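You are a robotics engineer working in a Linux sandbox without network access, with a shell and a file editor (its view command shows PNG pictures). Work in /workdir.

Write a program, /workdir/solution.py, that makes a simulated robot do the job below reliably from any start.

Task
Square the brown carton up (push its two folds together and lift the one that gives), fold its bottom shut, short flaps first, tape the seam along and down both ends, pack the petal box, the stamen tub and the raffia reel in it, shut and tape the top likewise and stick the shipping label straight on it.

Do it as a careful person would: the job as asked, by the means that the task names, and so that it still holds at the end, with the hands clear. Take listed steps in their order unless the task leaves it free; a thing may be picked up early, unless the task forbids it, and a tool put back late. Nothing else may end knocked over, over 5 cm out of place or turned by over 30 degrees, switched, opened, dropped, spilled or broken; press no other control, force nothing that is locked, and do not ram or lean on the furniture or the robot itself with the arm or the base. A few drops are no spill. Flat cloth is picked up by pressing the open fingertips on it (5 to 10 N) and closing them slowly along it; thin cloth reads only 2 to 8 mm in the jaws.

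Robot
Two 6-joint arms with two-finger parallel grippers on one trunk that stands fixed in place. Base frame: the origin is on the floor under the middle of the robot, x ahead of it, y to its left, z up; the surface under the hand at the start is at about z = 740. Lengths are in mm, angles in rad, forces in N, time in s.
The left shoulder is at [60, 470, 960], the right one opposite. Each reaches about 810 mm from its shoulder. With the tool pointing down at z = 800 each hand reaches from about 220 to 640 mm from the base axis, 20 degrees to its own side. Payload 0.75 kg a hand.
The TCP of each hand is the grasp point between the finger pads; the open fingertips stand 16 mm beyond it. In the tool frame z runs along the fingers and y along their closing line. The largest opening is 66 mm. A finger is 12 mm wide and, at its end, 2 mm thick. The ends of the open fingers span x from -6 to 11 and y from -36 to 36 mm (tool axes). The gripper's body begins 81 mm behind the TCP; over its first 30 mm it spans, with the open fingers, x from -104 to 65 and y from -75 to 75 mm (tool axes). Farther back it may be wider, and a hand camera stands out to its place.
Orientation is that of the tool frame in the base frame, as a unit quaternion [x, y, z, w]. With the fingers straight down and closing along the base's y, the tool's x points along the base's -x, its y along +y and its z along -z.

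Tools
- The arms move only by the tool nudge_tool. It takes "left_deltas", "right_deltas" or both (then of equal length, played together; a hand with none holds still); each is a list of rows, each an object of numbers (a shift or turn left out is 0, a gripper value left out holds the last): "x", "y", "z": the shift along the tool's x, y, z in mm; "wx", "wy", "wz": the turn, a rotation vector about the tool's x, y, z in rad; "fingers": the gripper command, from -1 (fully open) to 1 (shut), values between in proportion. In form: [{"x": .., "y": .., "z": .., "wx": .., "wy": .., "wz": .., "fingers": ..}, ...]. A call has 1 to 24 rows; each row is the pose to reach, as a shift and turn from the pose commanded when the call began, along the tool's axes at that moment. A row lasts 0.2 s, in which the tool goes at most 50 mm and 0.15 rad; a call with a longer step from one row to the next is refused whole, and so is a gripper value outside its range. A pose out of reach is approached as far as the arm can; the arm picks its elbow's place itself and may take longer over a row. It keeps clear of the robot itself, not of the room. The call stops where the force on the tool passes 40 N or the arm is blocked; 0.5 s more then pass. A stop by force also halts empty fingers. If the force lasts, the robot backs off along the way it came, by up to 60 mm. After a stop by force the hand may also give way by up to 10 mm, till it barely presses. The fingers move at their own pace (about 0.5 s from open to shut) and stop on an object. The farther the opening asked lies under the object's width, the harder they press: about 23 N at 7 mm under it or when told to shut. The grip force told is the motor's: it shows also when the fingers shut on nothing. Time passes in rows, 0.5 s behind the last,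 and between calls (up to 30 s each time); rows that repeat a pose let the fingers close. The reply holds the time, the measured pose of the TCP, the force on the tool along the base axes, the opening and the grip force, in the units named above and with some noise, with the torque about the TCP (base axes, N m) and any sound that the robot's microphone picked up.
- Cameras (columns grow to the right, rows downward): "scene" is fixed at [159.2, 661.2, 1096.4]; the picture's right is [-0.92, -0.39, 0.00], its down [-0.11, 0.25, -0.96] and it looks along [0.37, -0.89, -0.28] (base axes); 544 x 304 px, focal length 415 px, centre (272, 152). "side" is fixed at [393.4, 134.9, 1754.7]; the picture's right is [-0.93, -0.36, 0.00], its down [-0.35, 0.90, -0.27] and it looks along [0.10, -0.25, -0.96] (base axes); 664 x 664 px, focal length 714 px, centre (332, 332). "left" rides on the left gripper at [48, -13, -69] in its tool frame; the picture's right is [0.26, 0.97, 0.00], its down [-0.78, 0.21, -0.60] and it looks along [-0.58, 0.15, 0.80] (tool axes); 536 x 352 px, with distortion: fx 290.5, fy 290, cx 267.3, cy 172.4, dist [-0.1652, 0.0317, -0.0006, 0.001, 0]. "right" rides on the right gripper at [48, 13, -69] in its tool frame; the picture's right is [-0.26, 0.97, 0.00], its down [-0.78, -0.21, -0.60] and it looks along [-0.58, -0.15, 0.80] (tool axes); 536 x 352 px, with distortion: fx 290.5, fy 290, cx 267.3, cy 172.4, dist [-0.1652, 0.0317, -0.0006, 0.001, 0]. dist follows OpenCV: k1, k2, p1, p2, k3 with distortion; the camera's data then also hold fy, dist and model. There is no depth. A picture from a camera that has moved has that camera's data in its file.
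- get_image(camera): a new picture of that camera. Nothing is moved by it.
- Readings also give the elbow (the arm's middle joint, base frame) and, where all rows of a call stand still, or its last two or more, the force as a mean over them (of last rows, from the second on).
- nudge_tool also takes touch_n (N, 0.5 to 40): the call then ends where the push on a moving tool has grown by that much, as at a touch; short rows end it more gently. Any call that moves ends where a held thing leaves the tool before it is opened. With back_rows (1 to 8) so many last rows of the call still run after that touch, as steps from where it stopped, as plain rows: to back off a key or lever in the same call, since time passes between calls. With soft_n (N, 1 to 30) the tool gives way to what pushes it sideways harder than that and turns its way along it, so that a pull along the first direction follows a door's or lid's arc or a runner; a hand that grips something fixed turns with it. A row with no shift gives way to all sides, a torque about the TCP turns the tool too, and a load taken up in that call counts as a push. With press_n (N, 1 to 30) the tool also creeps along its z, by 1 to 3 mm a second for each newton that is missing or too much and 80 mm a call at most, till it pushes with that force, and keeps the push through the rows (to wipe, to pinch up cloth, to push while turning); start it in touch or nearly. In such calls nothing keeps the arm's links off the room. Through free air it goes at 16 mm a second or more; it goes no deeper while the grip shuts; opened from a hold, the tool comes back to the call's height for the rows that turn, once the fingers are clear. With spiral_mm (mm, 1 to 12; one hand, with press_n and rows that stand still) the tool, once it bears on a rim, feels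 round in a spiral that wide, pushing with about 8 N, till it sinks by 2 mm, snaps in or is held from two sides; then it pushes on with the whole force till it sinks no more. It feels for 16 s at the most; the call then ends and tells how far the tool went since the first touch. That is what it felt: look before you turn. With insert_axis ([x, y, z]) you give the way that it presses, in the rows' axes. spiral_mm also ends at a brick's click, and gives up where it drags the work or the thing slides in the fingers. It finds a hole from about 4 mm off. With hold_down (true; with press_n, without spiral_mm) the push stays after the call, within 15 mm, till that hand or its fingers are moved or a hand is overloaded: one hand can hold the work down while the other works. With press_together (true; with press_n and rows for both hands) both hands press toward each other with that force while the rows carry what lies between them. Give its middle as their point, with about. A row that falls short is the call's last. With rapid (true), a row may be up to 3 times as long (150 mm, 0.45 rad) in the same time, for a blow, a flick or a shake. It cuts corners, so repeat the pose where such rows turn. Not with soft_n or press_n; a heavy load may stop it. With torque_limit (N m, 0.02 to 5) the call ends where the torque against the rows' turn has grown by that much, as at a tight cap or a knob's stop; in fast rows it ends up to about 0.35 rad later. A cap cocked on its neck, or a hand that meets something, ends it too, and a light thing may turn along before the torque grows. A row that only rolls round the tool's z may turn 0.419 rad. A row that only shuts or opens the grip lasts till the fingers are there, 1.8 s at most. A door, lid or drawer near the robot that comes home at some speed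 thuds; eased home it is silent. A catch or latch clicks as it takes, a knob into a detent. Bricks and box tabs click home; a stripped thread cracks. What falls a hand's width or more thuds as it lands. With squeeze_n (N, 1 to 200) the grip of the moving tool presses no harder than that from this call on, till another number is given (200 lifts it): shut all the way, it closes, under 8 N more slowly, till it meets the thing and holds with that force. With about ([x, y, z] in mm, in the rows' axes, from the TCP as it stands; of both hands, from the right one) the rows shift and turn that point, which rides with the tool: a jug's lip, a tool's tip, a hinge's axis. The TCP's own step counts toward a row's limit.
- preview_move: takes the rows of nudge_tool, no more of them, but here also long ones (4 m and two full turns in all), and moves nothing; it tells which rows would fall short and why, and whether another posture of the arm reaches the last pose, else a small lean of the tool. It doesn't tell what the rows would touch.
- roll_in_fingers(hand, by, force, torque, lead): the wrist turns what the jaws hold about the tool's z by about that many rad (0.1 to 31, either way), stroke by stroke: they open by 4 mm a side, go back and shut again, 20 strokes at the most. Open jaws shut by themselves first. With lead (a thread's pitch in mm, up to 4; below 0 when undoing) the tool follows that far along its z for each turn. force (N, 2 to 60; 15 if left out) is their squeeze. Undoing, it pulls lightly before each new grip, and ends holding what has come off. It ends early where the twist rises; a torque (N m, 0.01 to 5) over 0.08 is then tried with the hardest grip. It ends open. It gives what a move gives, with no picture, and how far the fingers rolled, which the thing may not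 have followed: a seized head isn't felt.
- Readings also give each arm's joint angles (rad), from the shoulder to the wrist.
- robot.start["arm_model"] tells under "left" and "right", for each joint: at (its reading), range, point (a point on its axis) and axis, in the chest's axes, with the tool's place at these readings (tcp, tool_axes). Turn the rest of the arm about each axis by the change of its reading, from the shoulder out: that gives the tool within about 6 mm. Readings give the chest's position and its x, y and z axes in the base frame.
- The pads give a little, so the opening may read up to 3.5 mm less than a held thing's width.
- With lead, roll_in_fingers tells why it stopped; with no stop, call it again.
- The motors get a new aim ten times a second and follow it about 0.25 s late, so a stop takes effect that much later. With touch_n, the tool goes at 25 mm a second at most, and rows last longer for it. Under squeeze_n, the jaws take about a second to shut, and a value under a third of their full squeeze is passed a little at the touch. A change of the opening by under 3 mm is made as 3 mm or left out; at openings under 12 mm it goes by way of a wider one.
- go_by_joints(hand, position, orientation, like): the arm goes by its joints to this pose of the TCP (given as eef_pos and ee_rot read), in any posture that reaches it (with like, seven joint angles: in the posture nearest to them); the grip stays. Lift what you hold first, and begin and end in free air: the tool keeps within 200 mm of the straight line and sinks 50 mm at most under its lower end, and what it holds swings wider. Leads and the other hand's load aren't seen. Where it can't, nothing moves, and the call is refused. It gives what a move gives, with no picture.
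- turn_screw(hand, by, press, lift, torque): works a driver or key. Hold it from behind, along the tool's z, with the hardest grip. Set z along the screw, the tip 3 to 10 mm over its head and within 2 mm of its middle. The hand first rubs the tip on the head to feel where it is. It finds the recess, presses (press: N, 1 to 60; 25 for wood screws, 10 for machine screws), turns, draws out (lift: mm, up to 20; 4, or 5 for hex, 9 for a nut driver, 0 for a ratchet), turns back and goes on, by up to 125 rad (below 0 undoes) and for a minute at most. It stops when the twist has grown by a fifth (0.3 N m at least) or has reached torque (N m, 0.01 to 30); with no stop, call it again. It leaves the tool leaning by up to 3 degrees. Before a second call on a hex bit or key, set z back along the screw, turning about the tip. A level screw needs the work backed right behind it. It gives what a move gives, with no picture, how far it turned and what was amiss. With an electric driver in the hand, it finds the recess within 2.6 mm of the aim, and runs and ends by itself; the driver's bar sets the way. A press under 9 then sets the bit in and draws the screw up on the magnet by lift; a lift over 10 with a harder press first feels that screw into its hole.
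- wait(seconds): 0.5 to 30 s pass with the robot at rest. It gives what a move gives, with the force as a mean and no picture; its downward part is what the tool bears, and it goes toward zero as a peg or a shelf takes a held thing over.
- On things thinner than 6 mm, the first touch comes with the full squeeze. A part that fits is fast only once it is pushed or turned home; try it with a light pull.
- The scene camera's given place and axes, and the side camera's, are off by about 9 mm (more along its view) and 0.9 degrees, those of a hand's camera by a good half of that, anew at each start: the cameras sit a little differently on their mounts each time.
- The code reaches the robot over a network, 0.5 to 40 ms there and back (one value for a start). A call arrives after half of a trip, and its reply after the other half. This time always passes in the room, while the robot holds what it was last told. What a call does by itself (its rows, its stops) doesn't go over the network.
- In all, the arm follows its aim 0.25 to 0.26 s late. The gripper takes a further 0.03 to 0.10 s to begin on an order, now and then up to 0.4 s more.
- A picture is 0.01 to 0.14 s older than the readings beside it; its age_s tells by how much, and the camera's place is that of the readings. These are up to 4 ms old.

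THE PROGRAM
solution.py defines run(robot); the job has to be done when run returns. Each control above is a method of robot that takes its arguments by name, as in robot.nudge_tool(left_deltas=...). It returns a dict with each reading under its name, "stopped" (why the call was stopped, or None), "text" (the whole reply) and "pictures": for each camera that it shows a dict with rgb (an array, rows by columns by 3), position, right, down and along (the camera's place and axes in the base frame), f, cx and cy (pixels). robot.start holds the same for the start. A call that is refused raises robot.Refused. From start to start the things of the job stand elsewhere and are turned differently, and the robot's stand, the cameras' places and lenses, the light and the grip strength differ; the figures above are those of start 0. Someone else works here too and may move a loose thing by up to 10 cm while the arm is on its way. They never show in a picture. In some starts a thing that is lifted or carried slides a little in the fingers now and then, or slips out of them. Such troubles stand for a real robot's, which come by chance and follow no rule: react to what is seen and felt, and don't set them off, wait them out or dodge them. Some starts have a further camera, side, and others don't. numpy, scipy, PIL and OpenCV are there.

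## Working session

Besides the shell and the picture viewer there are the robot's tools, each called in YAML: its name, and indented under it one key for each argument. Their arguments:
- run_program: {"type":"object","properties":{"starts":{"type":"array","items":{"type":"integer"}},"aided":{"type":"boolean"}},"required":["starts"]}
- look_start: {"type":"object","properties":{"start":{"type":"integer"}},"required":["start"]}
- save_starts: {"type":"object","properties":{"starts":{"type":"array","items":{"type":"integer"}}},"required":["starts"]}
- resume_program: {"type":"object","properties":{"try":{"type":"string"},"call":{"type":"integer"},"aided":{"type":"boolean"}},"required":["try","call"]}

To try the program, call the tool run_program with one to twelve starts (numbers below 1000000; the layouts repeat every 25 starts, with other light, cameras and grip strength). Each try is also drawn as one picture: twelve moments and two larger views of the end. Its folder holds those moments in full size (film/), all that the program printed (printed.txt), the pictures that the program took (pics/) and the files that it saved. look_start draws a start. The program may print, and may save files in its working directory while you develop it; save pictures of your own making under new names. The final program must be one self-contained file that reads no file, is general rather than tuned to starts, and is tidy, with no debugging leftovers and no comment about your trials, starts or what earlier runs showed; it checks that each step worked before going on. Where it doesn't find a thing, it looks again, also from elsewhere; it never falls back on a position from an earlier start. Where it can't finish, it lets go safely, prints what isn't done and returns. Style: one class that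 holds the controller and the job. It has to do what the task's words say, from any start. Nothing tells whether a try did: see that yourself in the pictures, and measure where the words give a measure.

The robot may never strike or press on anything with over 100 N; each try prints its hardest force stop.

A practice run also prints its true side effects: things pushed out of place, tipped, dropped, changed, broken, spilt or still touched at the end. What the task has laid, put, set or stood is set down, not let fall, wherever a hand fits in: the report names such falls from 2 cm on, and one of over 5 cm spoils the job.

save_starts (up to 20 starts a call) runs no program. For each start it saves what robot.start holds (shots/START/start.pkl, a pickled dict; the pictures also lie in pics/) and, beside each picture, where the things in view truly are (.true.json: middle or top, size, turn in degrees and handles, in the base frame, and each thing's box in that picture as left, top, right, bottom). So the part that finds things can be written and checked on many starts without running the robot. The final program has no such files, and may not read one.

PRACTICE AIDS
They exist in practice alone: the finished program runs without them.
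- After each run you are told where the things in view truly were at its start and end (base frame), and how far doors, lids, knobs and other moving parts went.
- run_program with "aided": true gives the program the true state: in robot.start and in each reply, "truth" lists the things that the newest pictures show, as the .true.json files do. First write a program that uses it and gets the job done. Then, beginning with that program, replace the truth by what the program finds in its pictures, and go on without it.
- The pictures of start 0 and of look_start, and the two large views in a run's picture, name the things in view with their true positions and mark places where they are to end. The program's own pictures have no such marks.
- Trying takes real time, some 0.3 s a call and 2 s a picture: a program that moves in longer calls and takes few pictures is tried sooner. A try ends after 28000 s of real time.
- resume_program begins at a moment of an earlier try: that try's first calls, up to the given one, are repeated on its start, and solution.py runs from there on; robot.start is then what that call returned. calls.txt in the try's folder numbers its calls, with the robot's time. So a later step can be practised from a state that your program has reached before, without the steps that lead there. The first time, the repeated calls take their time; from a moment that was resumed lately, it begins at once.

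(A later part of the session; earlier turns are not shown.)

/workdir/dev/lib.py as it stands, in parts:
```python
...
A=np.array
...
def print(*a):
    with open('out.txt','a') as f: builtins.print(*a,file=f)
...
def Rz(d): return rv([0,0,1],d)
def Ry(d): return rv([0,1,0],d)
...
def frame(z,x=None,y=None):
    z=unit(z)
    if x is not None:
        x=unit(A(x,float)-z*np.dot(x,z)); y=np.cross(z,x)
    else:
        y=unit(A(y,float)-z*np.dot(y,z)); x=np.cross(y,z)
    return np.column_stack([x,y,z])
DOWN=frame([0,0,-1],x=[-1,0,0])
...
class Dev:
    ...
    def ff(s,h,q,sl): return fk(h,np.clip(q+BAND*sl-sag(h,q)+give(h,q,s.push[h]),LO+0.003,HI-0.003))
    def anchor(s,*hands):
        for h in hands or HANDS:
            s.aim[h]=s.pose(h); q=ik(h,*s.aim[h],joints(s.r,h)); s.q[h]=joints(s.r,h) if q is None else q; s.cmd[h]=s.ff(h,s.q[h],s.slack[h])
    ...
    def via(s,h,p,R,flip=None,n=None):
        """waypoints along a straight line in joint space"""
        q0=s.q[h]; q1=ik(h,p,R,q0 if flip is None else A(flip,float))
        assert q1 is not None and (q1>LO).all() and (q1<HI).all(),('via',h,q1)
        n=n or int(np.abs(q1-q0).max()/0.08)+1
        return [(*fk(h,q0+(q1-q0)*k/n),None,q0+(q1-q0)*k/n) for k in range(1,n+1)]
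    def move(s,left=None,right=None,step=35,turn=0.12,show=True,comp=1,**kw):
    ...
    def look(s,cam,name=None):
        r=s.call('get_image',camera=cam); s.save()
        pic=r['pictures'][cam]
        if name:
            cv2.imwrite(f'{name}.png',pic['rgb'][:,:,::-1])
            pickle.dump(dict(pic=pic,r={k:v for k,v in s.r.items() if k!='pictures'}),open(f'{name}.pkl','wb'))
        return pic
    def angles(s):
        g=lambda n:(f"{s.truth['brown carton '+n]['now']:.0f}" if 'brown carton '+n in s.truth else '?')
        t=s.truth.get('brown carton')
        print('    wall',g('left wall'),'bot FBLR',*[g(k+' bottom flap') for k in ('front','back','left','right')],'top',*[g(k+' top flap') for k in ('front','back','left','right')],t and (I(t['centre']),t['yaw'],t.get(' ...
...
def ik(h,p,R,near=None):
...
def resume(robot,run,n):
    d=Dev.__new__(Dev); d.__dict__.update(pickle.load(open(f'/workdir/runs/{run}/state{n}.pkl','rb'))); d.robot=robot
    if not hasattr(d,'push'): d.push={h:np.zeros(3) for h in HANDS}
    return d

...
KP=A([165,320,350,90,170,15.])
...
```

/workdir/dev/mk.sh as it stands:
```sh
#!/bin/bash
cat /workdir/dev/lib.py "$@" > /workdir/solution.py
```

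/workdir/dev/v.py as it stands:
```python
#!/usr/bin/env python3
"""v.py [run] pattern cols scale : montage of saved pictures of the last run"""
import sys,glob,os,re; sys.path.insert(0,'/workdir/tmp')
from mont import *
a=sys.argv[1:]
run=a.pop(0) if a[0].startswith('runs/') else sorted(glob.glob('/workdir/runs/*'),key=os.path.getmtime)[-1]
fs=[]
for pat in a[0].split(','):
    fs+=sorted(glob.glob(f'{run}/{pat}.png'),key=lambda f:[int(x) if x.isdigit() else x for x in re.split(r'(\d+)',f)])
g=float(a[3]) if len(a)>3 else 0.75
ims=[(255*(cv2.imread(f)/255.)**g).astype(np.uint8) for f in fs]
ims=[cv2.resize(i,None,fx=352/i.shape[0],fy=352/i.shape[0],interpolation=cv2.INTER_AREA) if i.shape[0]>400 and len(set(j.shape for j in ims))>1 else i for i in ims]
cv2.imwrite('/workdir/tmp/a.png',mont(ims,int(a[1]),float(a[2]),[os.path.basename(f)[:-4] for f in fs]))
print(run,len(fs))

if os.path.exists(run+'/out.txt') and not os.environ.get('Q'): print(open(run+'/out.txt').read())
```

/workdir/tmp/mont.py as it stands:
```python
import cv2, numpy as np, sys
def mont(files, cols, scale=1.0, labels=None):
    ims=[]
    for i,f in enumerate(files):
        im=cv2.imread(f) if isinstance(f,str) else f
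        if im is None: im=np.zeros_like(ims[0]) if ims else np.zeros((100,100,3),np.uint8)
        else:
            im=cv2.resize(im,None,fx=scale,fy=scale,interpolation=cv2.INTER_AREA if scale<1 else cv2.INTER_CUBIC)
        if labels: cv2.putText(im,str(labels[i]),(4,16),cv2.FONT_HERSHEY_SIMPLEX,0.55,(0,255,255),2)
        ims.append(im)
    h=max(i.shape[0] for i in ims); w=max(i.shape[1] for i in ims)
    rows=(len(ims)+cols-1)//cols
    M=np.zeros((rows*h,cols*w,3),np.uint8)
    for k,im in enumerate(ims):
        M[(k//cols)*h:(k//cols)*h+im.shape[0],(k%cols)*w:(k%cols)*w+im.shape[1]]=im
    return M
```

View /workdir/tmp/a.png

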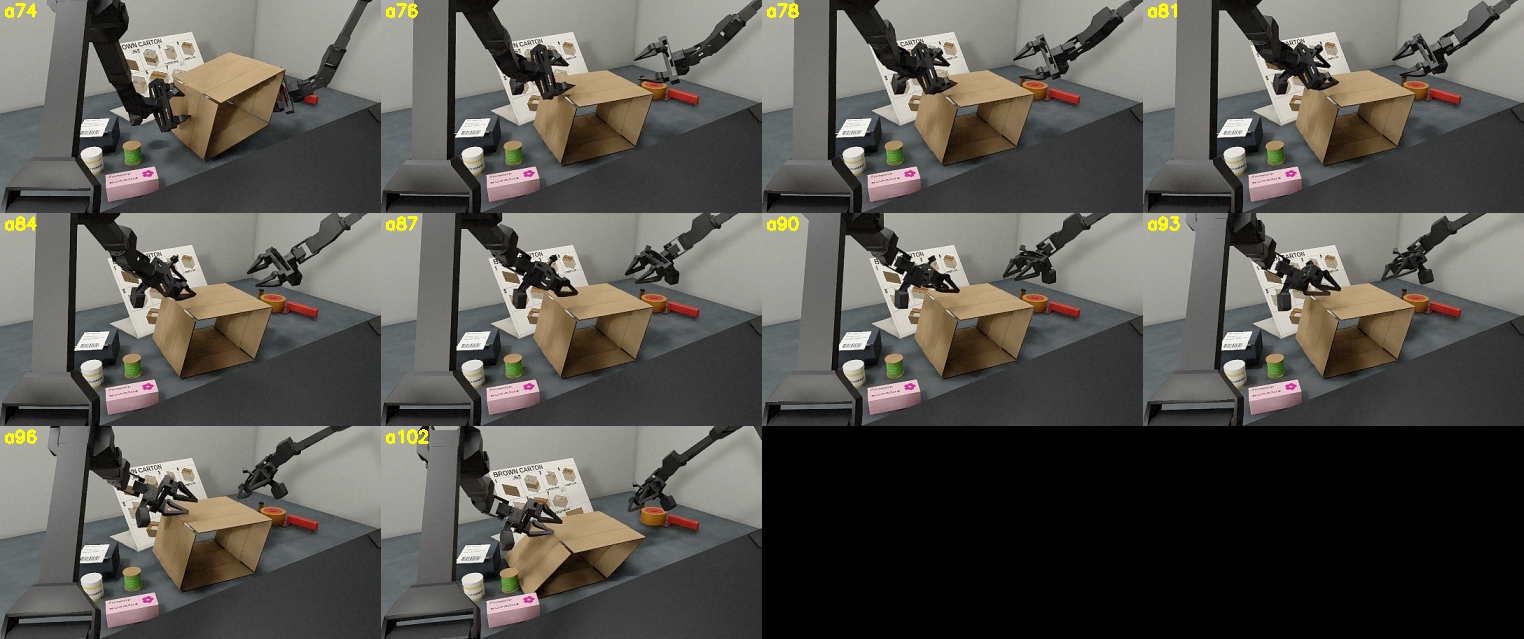

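```bash
cd /workdir
cat > dev/e12.py <<'E'
def run(robot):
    d=resume(robot,'025_start9',62)
    t=d.truth['brown carton']; th=t['yaw']+90; C=Rz(th); a=np.radians(74)
    c=A([*t['centre'][:2],740.])+C@A([0,-170*np.cos(a),169])
    d.move(left=(d.aim['left'][0]+C@A([-20,25,130]),None,-1),right=(d.aim['right'][0]+[0,-30,130],None,-1))
    d.move(left=d.via('left',[330,330,1050],DOWN))
    az=np.radians(25); z=A([np.cos(az),np.sin(az),0])
    G=frame(z,x=[np.sin(az),-np.cos(az),0])
    g=c+C@A([-113,0,0]); R=C@G
    for f in ([0,0,2,0,1,0],[0,0,2,0,-1,0],[0,0,2,2,1,0]): print(ik('right',g,R,A(f,float)),ik('right',A([505,-90,1020.]),Ry(100)@G,A(f,float)))
    d.move(right=d.via('right',g-R[:,2]*70+[0,0,50],R)); d.move(right=(g-R[:,2]*50,R)); d.anchor(); d.look('right','a0')
    d.move(right=(g,R),step=15); d.move(right=[(None,None,1)]*4); d.look('scene','a1'); d.angles()
    g1=A([505,-90,740+249.])
    def S(t):
        p=g+(g1-g)*t; p[2]=g[2]+(g1[2]-g[2])*np.sin(t*np.pi/2)+45+20*np.sin(t*np.pi)
        return (p,Rz(-th*t)@C@Ry(100*t)@G)
    for ts in ((0,),(.15,.3),(.45,.6),(.8,1)):
        d.move(right=[S(t) for t in ts],turn=0.08,step=20); d.look('scene',f'a{d.n}'); d.angles()
    d.move(right=[(g1+[0,0,20],Ry(97)@G),(g1,Ry(90)@G)],step=6); d.look('scene',f'a{d.n}'); d.angles()
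    d.move(right=[(None,None,-0.3)]*3+[(g1-(Ry(90)@G)[:,2]*50,None)]); d.look('scene',f'a{d.n}'); d.angles()
E
dev/mk.sh dev/e12.py; python3 dev/mock.py 025 62; sed -n 4,6p /tmp/mock/out.txt
```

```text
    try: runpy.run_path('/workdir/solution.py')['run'](Mock(r,truth)); print('mock ok')
         ~~~~~~~~~~~~~~~~~~~~~~~~~~~~~~~~~~~~~~~~~~~~~^^^^^^^^^^^^^^^
  File "/workdir/solution.py", line 216, in run
    d.move(right=[S(t) for t in ts],turn=0.08,step=20); d.look('scene',f'a{d.n}'); d.angles()
    ~~~~~~^^^^^^^^^^^^^^^^^^^^^^^^^^^^^^^^^^^^^^^^^^^^
  File "/workdir/solution.py", line 88, in move
    assert q is not None and (q>LO).all() and (q<HI).all(),('reach',h,aim[0],q)
           ^^^^^^^^^^^^^^^^^^^^^^^^^^^^^^^^^^^^^^^^^^^^^^^
AssertionError: ('reach', 'right', array([ 505.,  -90., 1034.]), None)

  TEXT 64 ['']
[64] l p=325,333,1057 e=-5,3,7 F=0,0,0 w=0.0 g=18
[ 1.4  0.7  1.9 -1.9  1.4  1. ] None
```

```bash
cd /workdir; sed -i 's/g1=A(\[505,-90,740+249.\])/g1=A([490,-110,740+249.])/; s/+45+20\*np.sin(t\*np.pi)/+30+30*np.sin(t*np.pi)/; s/Ry(100\*t)/Ry(96*t)/; s/Ry(97)/Ry(95)/' dev/e12.py; dev/mk.sh dev/e12.py; python3 dev/mock.py 025 62
```

```text
mock ok
```

resume_program:
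  try: "025_start9"
  call: 62
  aided: true

```text
start 9: the program ran to its end; ended at 141 s after 21 calls; force stops 0; side effects: none; picture: runs/028_start9/film.png
truly, at the start (base frame, mm): brown carton middle [433.0, -36.0, 742.0], turned -104.0 degrees; petal box middle [319.0, 286.0, 760.0], turned -106.0 degrees; brown carton inside top [390.0, -25.0, 828.0], turned -104.0 degrees; stamen tub middle [453.0, 343.0, 769.0], turned -90.0 degrees; raffia reel middle [442.0, 235.0, 765.0], turned -84.0 degrees; shipping label middle [560.0, 308.0, 815.0], turned -118.0 degrees; brown carton left bottom flap middle [354.0, 19.0, 749.0], turned to 0.0 degrees (shut 90.0, open 0.0); brown carton front bottom flap middle [342.0, -14.0, 742.0], turned to 0.0 degrees (shut 90.0, open 0.0); brown carton left wall middle [441.0, -2.0, 749.0], turned to 2.0 degrees (shut 90.0, open 0.0); brown carton back bottom flap middle [302.0, -179.0, 752.0], turned to 0.0 degrees (shut 90.0, open 0.0); brown carton back wall middle [393.0, -201.0, 752.0], turned to 178.0 degrees (shut 90.0, open 0.0); brown carton left top flap middle [529.0, -23.0, 749.0], turned to 0.0 degrees (shut 90.0, open 0.0); brown carton front top flap middle [524.0, -58.0, 742.0], turned to 0.0 degrees (shut 90.0, open 0.0); brown carton back top flap middle [484.0, -223.0, 752.0], turned to 0.0 degrees (shut 90.0, open 0.0); label feeder middle [583.0, 296.0, 777.0], turned -118.0 degrees; carton leaflet middle [776.0, -47.0, 873.0], turned -77.0 degrees
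truly, at the end (base frame, mm): brown carton middle [362.0, 45.0, 742.0], turned -102.0 degrees; petal box middle [319.0, 286.0, 760.0], turned -106.0 degrees; brown carton inside top [319.0, 55.0, 828.0], turned -102.0 degrees; stamen tub middle [453.0, 343.0, 769.0], turned -90.0 degrees; raffia reel middle [440.0, 237.0, 765.0], turned -85.0 degrees; shipping label middle [560.0, 308.0, 815.0], turned -118.0 degrees; brown carton back top flap middle [448.0, -2.0, 913.0], turned to 0.3 degrees (shut 90.0, open 0.0); brown carton right top flap middle [421.0, -107.0, 827.0], turned to -0.0 degrees (shut 90.0, open 0.0); brown carton back wall middle [356.0, 18.0, 913.0], turned to 99.5 degrees (shut 90.0, open 0.0); brown carton right wall middle [333.0, -88.0, 827.0], turned to 80.5 degrees (shut 90.0, open 0.0); brown carton left bottom flap middle [297.0, 169.0, 828.0], turned to 1.3 degrees (shut 90.0, open 0.0); brown carton left wall middle [385.0, 150.0, 828.0], turned to 80.5 degrees (shut 90.0, open 0.0); brown carton back bottom flap middle [265.0, 38.0, 913.0], turned to 0.7 degrees (shut 90.0, open 0.0); brown carton right bottom flap middle [246.0, -67.0, 827.0], turned to 1.5 degrees (shut 90.0, open 0.0); brown carton front top flap middle [454.0, 25.0, 742.0], turned to 0.7 degrees (shut 90.0, open 0.0); brown carton left top flap middle [473.0, 131.0, 828.0], turned to 0.0 degrees (shut 90.0, open 0.0)
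truly, parts that move: brown carton left bottom flap turns from 90 (shut) to 0 (open) degrees: 0 at the start, 0 to 1.3 on the way, 1.3 at the end; brown carton front bottom flap turns from 90 (shut) to 0 (open) degrees: 0 at the start, 0 to 1 on the way, 1 at the end; brown carton left wall turns from 90 (shut) to 0 (open) degrees: 2 at the start, 2 to 97.2 on the way, 80.5 at the end; brown carton back bottom flap turns from 90 (shut) to 0 (open) degrees: 0 at the start, 0 to 1.1 on the way, 0.7 at the end; brown carton back wall turns from 90 (shut) to 0 (open) degrees: 178 at the start, 82.8 to 178 on the way, 99.5 at the end; brown carton left top flap turns from 90 (shut) to 0 (open) degrees: 0 at the start, 0 to 0 on the way, 0 at the end; brown carton front top flap turns from 90 (shut) to 0 (open) degrees: 0 at the start, 0 to 0.7 on the way, 0.7 at the end; brown carton back top flap turns from 90 (shut) to 0 (open) degrees: 0 at the start, 0 to 0.3 on the way, 0.3 at the end
```

```bash
cd /workdir; python3 dev/v.py 'a*' 4 0.7
```

```text
/workdir/runs/028_start9 8
[63] l p=455,134,874 e=0,1,-10 F=6,-5,-2
[63] r p=369,-306,958 e=2,2,-3 F=-1,0,-6
[64] l p=329,329,1044 e=-1,-1,-6 F=4,-4,2
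[ 1.4  0.7  1.9 -1.9  1.4  1. ] None
[ 1.4  0.7  1.9  1.3 -1.4 -2.1] None
[ 1.4  0.7  1.9  1.3 -1.4 -2.1] None
[66] r p=246,-57,958 e=3,2,-1 F=1,-3,2
  TEXT 67 ["right hand out of reach, approached as far as the arm can: row 2 (row 2: the arm would meet the robot's body; short by 3.0 mm and 0.0 rad)"]
[67] r p=265,-54,913 e=0,0,0 F=-3,-9,9
  TEXT 69 ["right hand out of reach, approached as far as the arm can: row 1 (row 1: the arm would meet the robot's body; short by 12.0 mm and 0.0 rad)"]
[69] r p=266,-53,913 e=0,0,0 F=-3,-8,9
[70] r p=267,-53,913 e=0,0,0 F=-3,-8,8 w=0.0 g=17
    wall 92 bot FBLR 1 1 1 2 top 1 0 0 -0 ('350,36,742', -102.0, 0)
[72] r p=312,-46,927 e=1,-1,-12 F=-1,-1,-4 w=0.0 g=16
    wall 93 bot FBLR 1 1 1 2 top 1 0 0 -0 ('360,44,742', -102.0, 1)
[74] r p=367,-64,987 e=2,0,-12 F=0,0,-4 w=0.0 g=17
    wall 81 bot FBLR 1 1 1 2 top 1 0 0 -0 ('362,45,742', -102.0, 0)
[76] r p=421,-82,1021 e=3,2,-11 F=-6,-5,-2 w=0.0 g=17
    wall 80 bot FBLR 1 1 1 2 top 1 0 0 -0 ('362,45,742', -102.0, 0)
[78] r p=492,-109,1011 e=2,1,-8 F=-11,-7,-4 w=0.0 g=17
    wall 80 bot FBLR 1 1 1 2 top 1 0 0 -0 ('362,45,742', -102.0, 0)
[80] r p=491,-108,973 e=1,2,-16 F=12,8,1 w=0.0 g=17
    wall 80 bot FBLR 1 1 1 2 top 1 0 0 -0 ('362,45,742', -102.0, 0)
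[82] r p=494,-129,1019 e=4,2,-15 F=0,0,-4
    wall 80 bot FBLR 1 1 1 2 top 1 0 0 -0 ('362,45,742', -102.0, 0)
```

View /workdir/tmp/a.png

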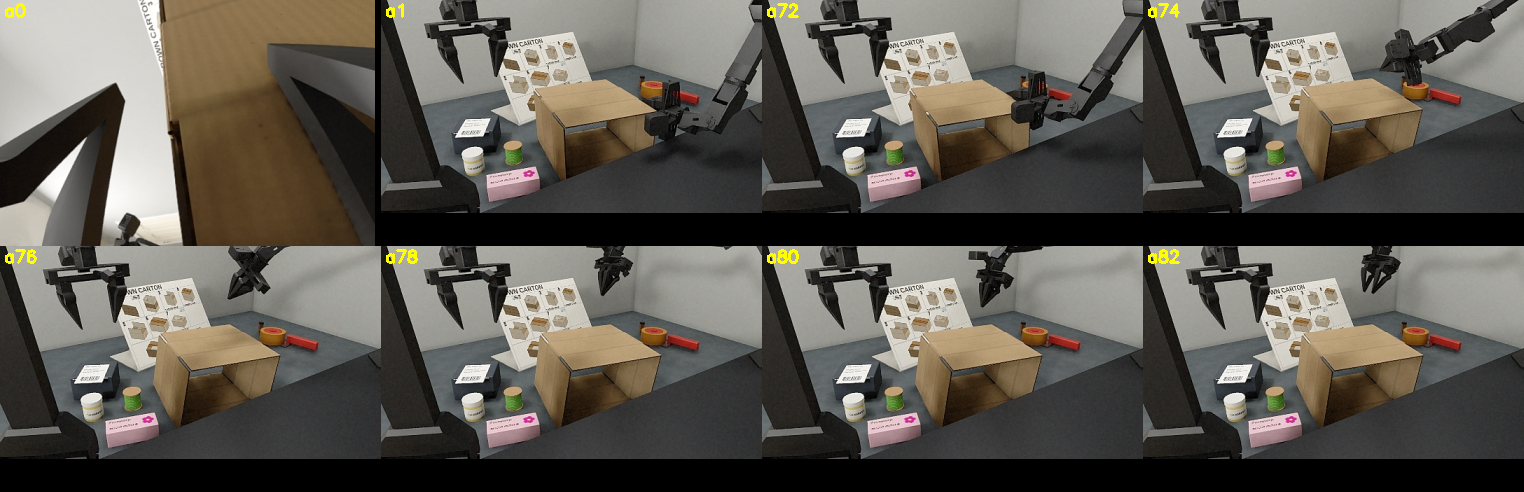

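```bash
cd /workdir && ls && ls dev runs && cat dev/lib.py
```

```text
dev
pics
runs
shots
solution.py
start0
tmp
dev:
e1.py
e10.py
e11.py
e12.py
e2.py
e3.py
e4.py
e5.py
e6.py
e7.py
e8.py
e9.py
lib.py
mk.sh
mock.py
v.py

runs:
003_start10
004_start10
005_start9
006_start9
007_start9
008_start9
009_start9
010_start9
011_start22
012_start22
013_start22
014_start22
015_start22
016_start22
017_start22
018_start22
018_start47
019_start22
020_start9
021_start9
022_start9
023_start9
024_start9
025_start9
026_start9
027_start9
028_start9
import numpy as np, cv2, pickle, json
from scipy.spatial.transform import Rotation as Rot
np.set_printoptions(precision=1, suppress=True, linewidth=170)
A=np.array
import builtins
def print(*a):
    with open('out.txt','a') as f: builtins.print(*a,file=f)
def I(v): return ','.join(str(int(round(x))) for x in v)
def unit(v):
    v=A(v,float); return v/np.linalg.norm(v)
def rv(axis,deg): return Rot.from_rotvec(unit(axis)*np.radians(deg)).as_matrix()
def Rz(d): return rv([0,0,1],d)
def Ry(d): return rv([0,1,0],d)
def Rx(d): return rv([1,0,0],d)
def logR(R): return Rot.from_matrix(R).as_rotvec()
def expR(w): return Rot.from_rotvec(w).as_matrix()
def frame(z,x=None,y=None):
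    z=unit(z)
    if x is not None:
        x=unit(A(x,float)-z*np.dot(x,z)); y=np.cross(z,x)
    else:
        y=unit(A(y,float)-z*np.dot(y,z)); x=np.cross(y,z)
    return np.column_stack([x,y,z])
DOWN=frame([0,0,-1],x=[-1,0,0])
HANDS=('left','right')

BAND=A([4,16,8,2,3,1.5])*1e-3
class Dev:
    def __init__(s,robot):
        s.robot=robot; s.r=robot.start; s.n=0; s.log=[]; s.truth={}
        s.cmd={h:s.pose(h) for h in HANDS}; s.aim=dict(s.cmd)
        s.q={h:joints(s.r,h) for h in HANDS}; s.slack={h:np.zeros(6) for h in HANDS}
        s.grip={h:None for h in HANDS}; s.push={h:np.zeros(3) for h in HANDS}
        s.note(s.r)
    def save(s):
        pickle.dump({k:v for k,v in s.__dict__.items() if k not in('robot','r')}|{'r':{k:v for k,v in s.r.items() if k!='pictures'}},open(f'state{s.n}.pkl','wb'))
    def note(s,r):
        s.r={**s.r,**r}
        for t in r.get('truth',[]): s.truth[t['name']]=t
    def call(s,name,**kw):
        r=getattr(s.robot,name)(**kw); s.n+=1; s.note(r)
        extra=[l for l in r['text'].split('\n') if not l.startswith(('left_','right_','chest','time_s','stops so far','taken')) and 'allow a turn' not in l]
        if extra: print('  TEXT',s.n,[l[:170] for l in extra])
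        return r
    def pose(s,h,r=None):
        r=r or s.r
        return A(r[h+'_eef_pos'],float), Rot.from_quat(r[h+'_ee_rot']).as_matrix()
    def sync(s,h,p,R):
        q=ik(h,p,R,s.q[h])
        s.call('go_by_joints',hand=h,position=[float(v) for v in p],orientation=Rot.from_matrix(R).as_quat().tolist(),like=np.insert(q,2,0).tolist())
        s.cmd[h]=s.aim[h]=(A(p,float),R); s.q[h]=q; s.slack[h]=np.zeros(6); s.show([h])
    def ff(s,h,q,sl): return fk(h,np.clip(q+BAND*sl-sag(h,q)+give(h,q,s.push[h]),LO+0.003,HI-0.003))
    def anchor(s,*hands):
        for h in hands or HANDS:
            s.aim[h]=s.pose(h); q=ik(h,*s.aim[h],joints(s.r,h)); s.q[h]=joints(s.r,h) if q is None else q; s.cmd[h]=s.ff(h,s.q[h],s.slack[h])
    def F(s,h): return A(s.r[h+'_wrist_force'],float)
    def touch(s,dirs,force,step=3,far=45,base=None):
        base=base or {h:-s.F(h)@v for h,v in dirs.items()}; dirs=dict(dirs)
        for k in range(int(far/step)):
            s.move(**{h:(s.aim[h][0]+step*A(v),None) for h,v in dirs.items()},show=False)
            dirs={h:v for h,v in dirs.items() if -s.F(h)@v-base[h]<force}
            if not dirs or s.r['stopped']: break
        s.show(base); return not dirs
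    def via(s,h,p,R,flip=None,n=None):
        """waypoints along a straight line in joint space"""
        q0=s.q[h]; q1=ik(h,p,R,q0 if flip is None else A(flip,float))
        assert q1 is not None and (q1>LO).all() and (q1<HI).all(),('via',h,q1)
        n=n or int(np.abs(q1-q0).max()/0.08)+1
        return [(*fk(h,q0+(q1-q0)*k/n),None,q0+(q1-q0)*k/n) for k in range(1,n+1)]
    def move(s,left=None,right=None,step=35,turn=0.12,show=True,comp=1,**kw):
        ways={h:w for h,w in (('left',left),('right',right)) if w is not None}
        ways={h:([w] if isinstance(w,tuple) else w) for h,w in ways.items()}
        m=max(len(w) for w in ways.values())
        cur={h:dict(aim=s.aim[h],cmd=s.cmd[h],q=s.q[h],slack=s.slack[h],g=s.grip[h]) for h in ways}
        rows=[]
        for i in range(m):
            seg={}; n=1
            for h,W in ways.items():
                w=(W[i] if i<len(W) else (None,None))+(None,None); p,R=cur[h]['aim']
                p1=p if w[0] is None else A(w[0],float); R1=R if w[1] is None else w[1]
                wv=logR(R.T@R1); seg[h]=(p,R,p1,wv,cur[h]['g'] if w[2] is None else w[2],w[3])
                n=max(n,int(np.ceil(max(np.linalg.norm(p1-p)/step,np.linalg.norm(wv)/turn)-1e-9)))
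            for k in range(1,n+1):
                new={}; sub=1
                for h in ways:
                    p,R,p1,wv,g,hint=seg[h]; aim=(p+(p1-p)*k/n,R@expR(wv*k/n)); c=cur[h]
                    q=ik(h,*aim,c['q'] if hint is None else hint)
                    assert q is not None and (q>LO).all() and (q<HI).all(),('reach',h,aim[0],q)
                    sl=np.clip(c['slack']+(q-c['q'])/0.004,-1,1)
                    cmd=s.ff(h,q,sl)
                    new[h]=dict(aim=aim,cmd=cmd,q=q,slack=sl,g=g)
                    sub=max(sub,int(np.ceil(max(np.linalg.norm(cmd[0]-c['cmd'][0])/49,np.linalg.norm(logR(c['cmd'][1].T@cmd[1]))/0.148))))
                for j in range(1,sub):
                    rows.append({h:{**new[h],'cmd':(cur[h]['cmd'][0]+(new[h]['cmd'][0]-cur[h]['cmd'][0])*j/sub,cur[h]['cmd'][1]@expR(logR(cur[h]['cmd'][1].T@new[h]['cmd'][1])*j/sub))} for h in ways})
                rows.append(new); cur=new
        for a in range(0,len(rows),24):
            args={}; part=rows[a:a+24]
            for h in ways:
                p0,R0=s.cmd[h]; L=[]
                for row in part:
                    p,R=row[h]['cmd']
                    o=dict(zip(('x','y','z','wx','wy','wz'),[float(v) for v in (*(R0.T@(p-p0)),*logR(R0.T@R))]))
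                    if row[h]['g'] is not None: o['fingers']=float(row[h]['g'])
                    L.append(o)
                args[h+'_deltas']=L
            r=s.call('nudge_tool',**args,**kw)
            for h in ways:
                c=part[-1][h]; s.cmd[h]=c['cmd']; s.aim[h]=c['aim']; s.q[h]=c['q']; s.slack[h]=c['slack']; s.grip[h]=c['g']
                s.log.append(dict(h=h,q=c['q'],slack=c['slack'],qm=joints(r,h),F=r[h+'_wrist_force'],ok=not r['stopped'],comp=comp))
            if r['stopped'] or 'out of reach' in r['text']:
                for h in ways: s.slack[h]=np.zeros(6); s.anchor(h)
                break
        s.save()
        if show: s.show(ways)
        return s.r
    def show(s,hands=HANDS):
        for h in hands:
            p,R=s.pose(h); pc,Rc=s.aim[h]
            print(f"[{s.n}] {h[0]} p={I(p)} e={I(p-pc)} F={I(s.r[h+'_wrist_force'])}"+(f" w={s.r[h+'_gripper_width']} g={s.r[h+'_gripper_force']:.0f}" if s.r[h+'_gripper_force']>1 else ''))
    def look(s,cam,name=None):
        r=s.call('get_image',camera=cam); s.save()
        pic=r['pictures'][cam]
        if name:
            cv2.imwrite(f'{name}.png',pic['rgb'][:,:,::-1])
            pickle.dump(dict(pic=pic,r={k:v for k,v in s.r.items() if k!='pictures'}),open(f'{name}.pkl','wb'))
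        return pic
    def angles(s):
        g=lambda n:(f"{s.truth['brown carton '+n]['now']:.0f}" if 'brown carton '+n in s.truth else '?')
        t=s.truth.get('brown carton')
        print('    wall',g('left wall'),'bot FBLR',*[g(k+' bottom flap') for k in ('front','back','left','right')],'top',*[g(k+' top flap') for k in ('front','back','left','right')],t and (I(t['centre']),t['yaw'],t.get('tilt')))
    def camto(s,h,target,dist,along,roll=0):
        """tool pose that puts the hand camera at dist from target, looking along `along`"""
        sg=1 if h=='left' else -1
        ca=unit([-0.58,0.15*sg,0.80]); cp=A([48,-13*sg,-69.])
        return ca,cp

SH={'left':A([60,470,960.]),'right':A([60,-470,960.])}
LO=A([-3.054,-1.815,0.035,-3.054,-1.8326,-3.054]); HI=A([3.054,1.2217,3.1067,3.054,2.199,3.054])
UP=np.hypot(300,59.55); UA=np.arctan2(59.55,300); TL=199.7
def _R(ax,a):
    c,s=np.cos(a),np.sin(a)
    return A([[1,0,0],[0,c,-s],[0,s,c]]) if ax==0 else A([[c,0,s],[0,1,0],[-s,0,c]]) if ax==1 else A([[c,-s,0],[s,c,0],[0,0,1]])
T0=A([[0,0,1.],[0,1,0],[-1,0,0]])
def fk(h,q,full=False):
    sg=-1 if h=='left' else 1
    R=_R(2,sg*q[0])@_R(1,q[1]); e=SH[h]+R@A([59.55,0,300])
    R=R@_R(1,q[2]-np.pi/2); w=e+R@A([300,0,0])
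    R=R@_R(0,sg*q[3])@_R(1,q[4])@_R(0,sg*q[5])
    p=w+R[:,0]*TL
    return (p,R@T0,e,w) if full else (p,R@T0)
def ik(h,p,R,near=None):
    sg=-1 if h=='left' else 1
    d=A(p,float)-R[:,2]*TL-SH[h]; r=np.hypot(d[0],d[1]); D=np.hypot(r,d[2])
    if D>UP+300 or D<50: return None
    yaw=np.arctan2(d[1],d[0])
    a=np.arccos((UP**2+D*D-9e4)/(2*UP*D)); b=np.arccos((9e4+D*D-UP**2)/(600*D)); el=np.arctan2(d[2],r)
    q1=np.pi/2-(el+a)-UA; pitch=b-el; q2=pitch+np.pi/2-q1
    M=(_R(2,yaw)@_R(1,pitch)).T@R@T0.T
    out=[]
    for f in (1,-1):
        q4=f*np.arccos(np.clip(M[0,0],-1,1))
        q3=np.arctan2(f*M[1,0],-f*M[2,0]); q5=np.arctan2(f*M[0,1],f*M[0,2])
        out.append(A([sg*yaw,q1,q2,sg*q3,q4,sg*q5]))
    if near is None: return out[0]
    return min(out,key=lambda q:np.abs(q-near).sum())
def joints(r,h): return np.delete(A(r[h+'_joint angles'],float),2)
def tool(az,tilt,roll=0):
    """fingers lean from straight down by tilt toward azimuth az; roll about the tool's z"""
    return Rz(az)@Ry(-tilt)@DOWN@Rz(roll)

def resume(robot,run,n):
    d=Dev.__new__(Dev); d.__dict__.update(pickle.load(open(f'/workdir/runs/{run}/state{n}.pkl','rb'))); d.robot=robot
    if not hasattr(d,'push'): d.push={h:np.zeros(3) for h in HANDS}
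    return d

CAMP={'left':A([48,-13,-69.]),'right':A([48,13,-69.])}
CAMR={'left':frame([-0.5767,0.1545,0.8022],x=[0.2588,0.9659,0]),'right':frame([-0.5767,-0.1545,0.8022],x=[-0.2588,0.9659,0])}
def cam_at(h,pos,R): return (A(pos,float)-R@CAMP[h],R)

def sag(h,q,load=0):
    """how far the joints rest from their command under the arm's weight and a load (N) at the TCP"""
    p,R,e,w=fk(h,q,True); sg=-1 if h=='left' else 1
    R0=_R(2,sg*q[0]); R2=R0@_R(1,q[1]+q[2]-np.pi/2); R3=R2@_R(0,sg*q[3])
    ms=[(7.8,(SH[h]+e)/2),(7.4,(e+w)/2),(7.8,w+R[:,2]*90)]
    t=lambda o,a,M:sum(np.cross(c-o,[0,0,-m*1e-3])@a for m,c in M)
    own=A([0,t(SH[h],R0[:,1],ms),t(e,R0[:,1],ms[1:]),t(w,sg*R2[:,0],ms[2:]),t(w,R3[:,1],ms[2:]),0])
    L=[(load,p)]
    ext=A([0,t(SH[h],R0[:,1],L),t(e,R0[:,1],L),t(w,sg*R2[:,0],L),t(w,R3[:,1],L),0])
    return (own*[0,3.6,1.9,15,13,0]+ext*[0,5,5,25,25,0])*1e-3

KP=A([165,320,350,90,170,15.])
def axes(h,q):
    p,R,e,w=fk(h,q,True); sg=-1 if h=='left' else 1
    R0=_R(2,sg*q[0]); R2=R0@_R(1,q[1]+q[2]-np.pi/2); R3=R2@_R(0,sg*q[3])
    return p,[(SH[h],A([0,0,sg])),(SH[h],R0[:,1]),(e,R0[:,1]),(w,sg*R2[:,0]),(w,R3[:,1]),(w,sg*R[:,2])]
def give(h,q,F):
    p,ax=axes(h,q)
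    return A([np.cross(p-o,F)@a for o,a in ax])*1e-3/KP
```

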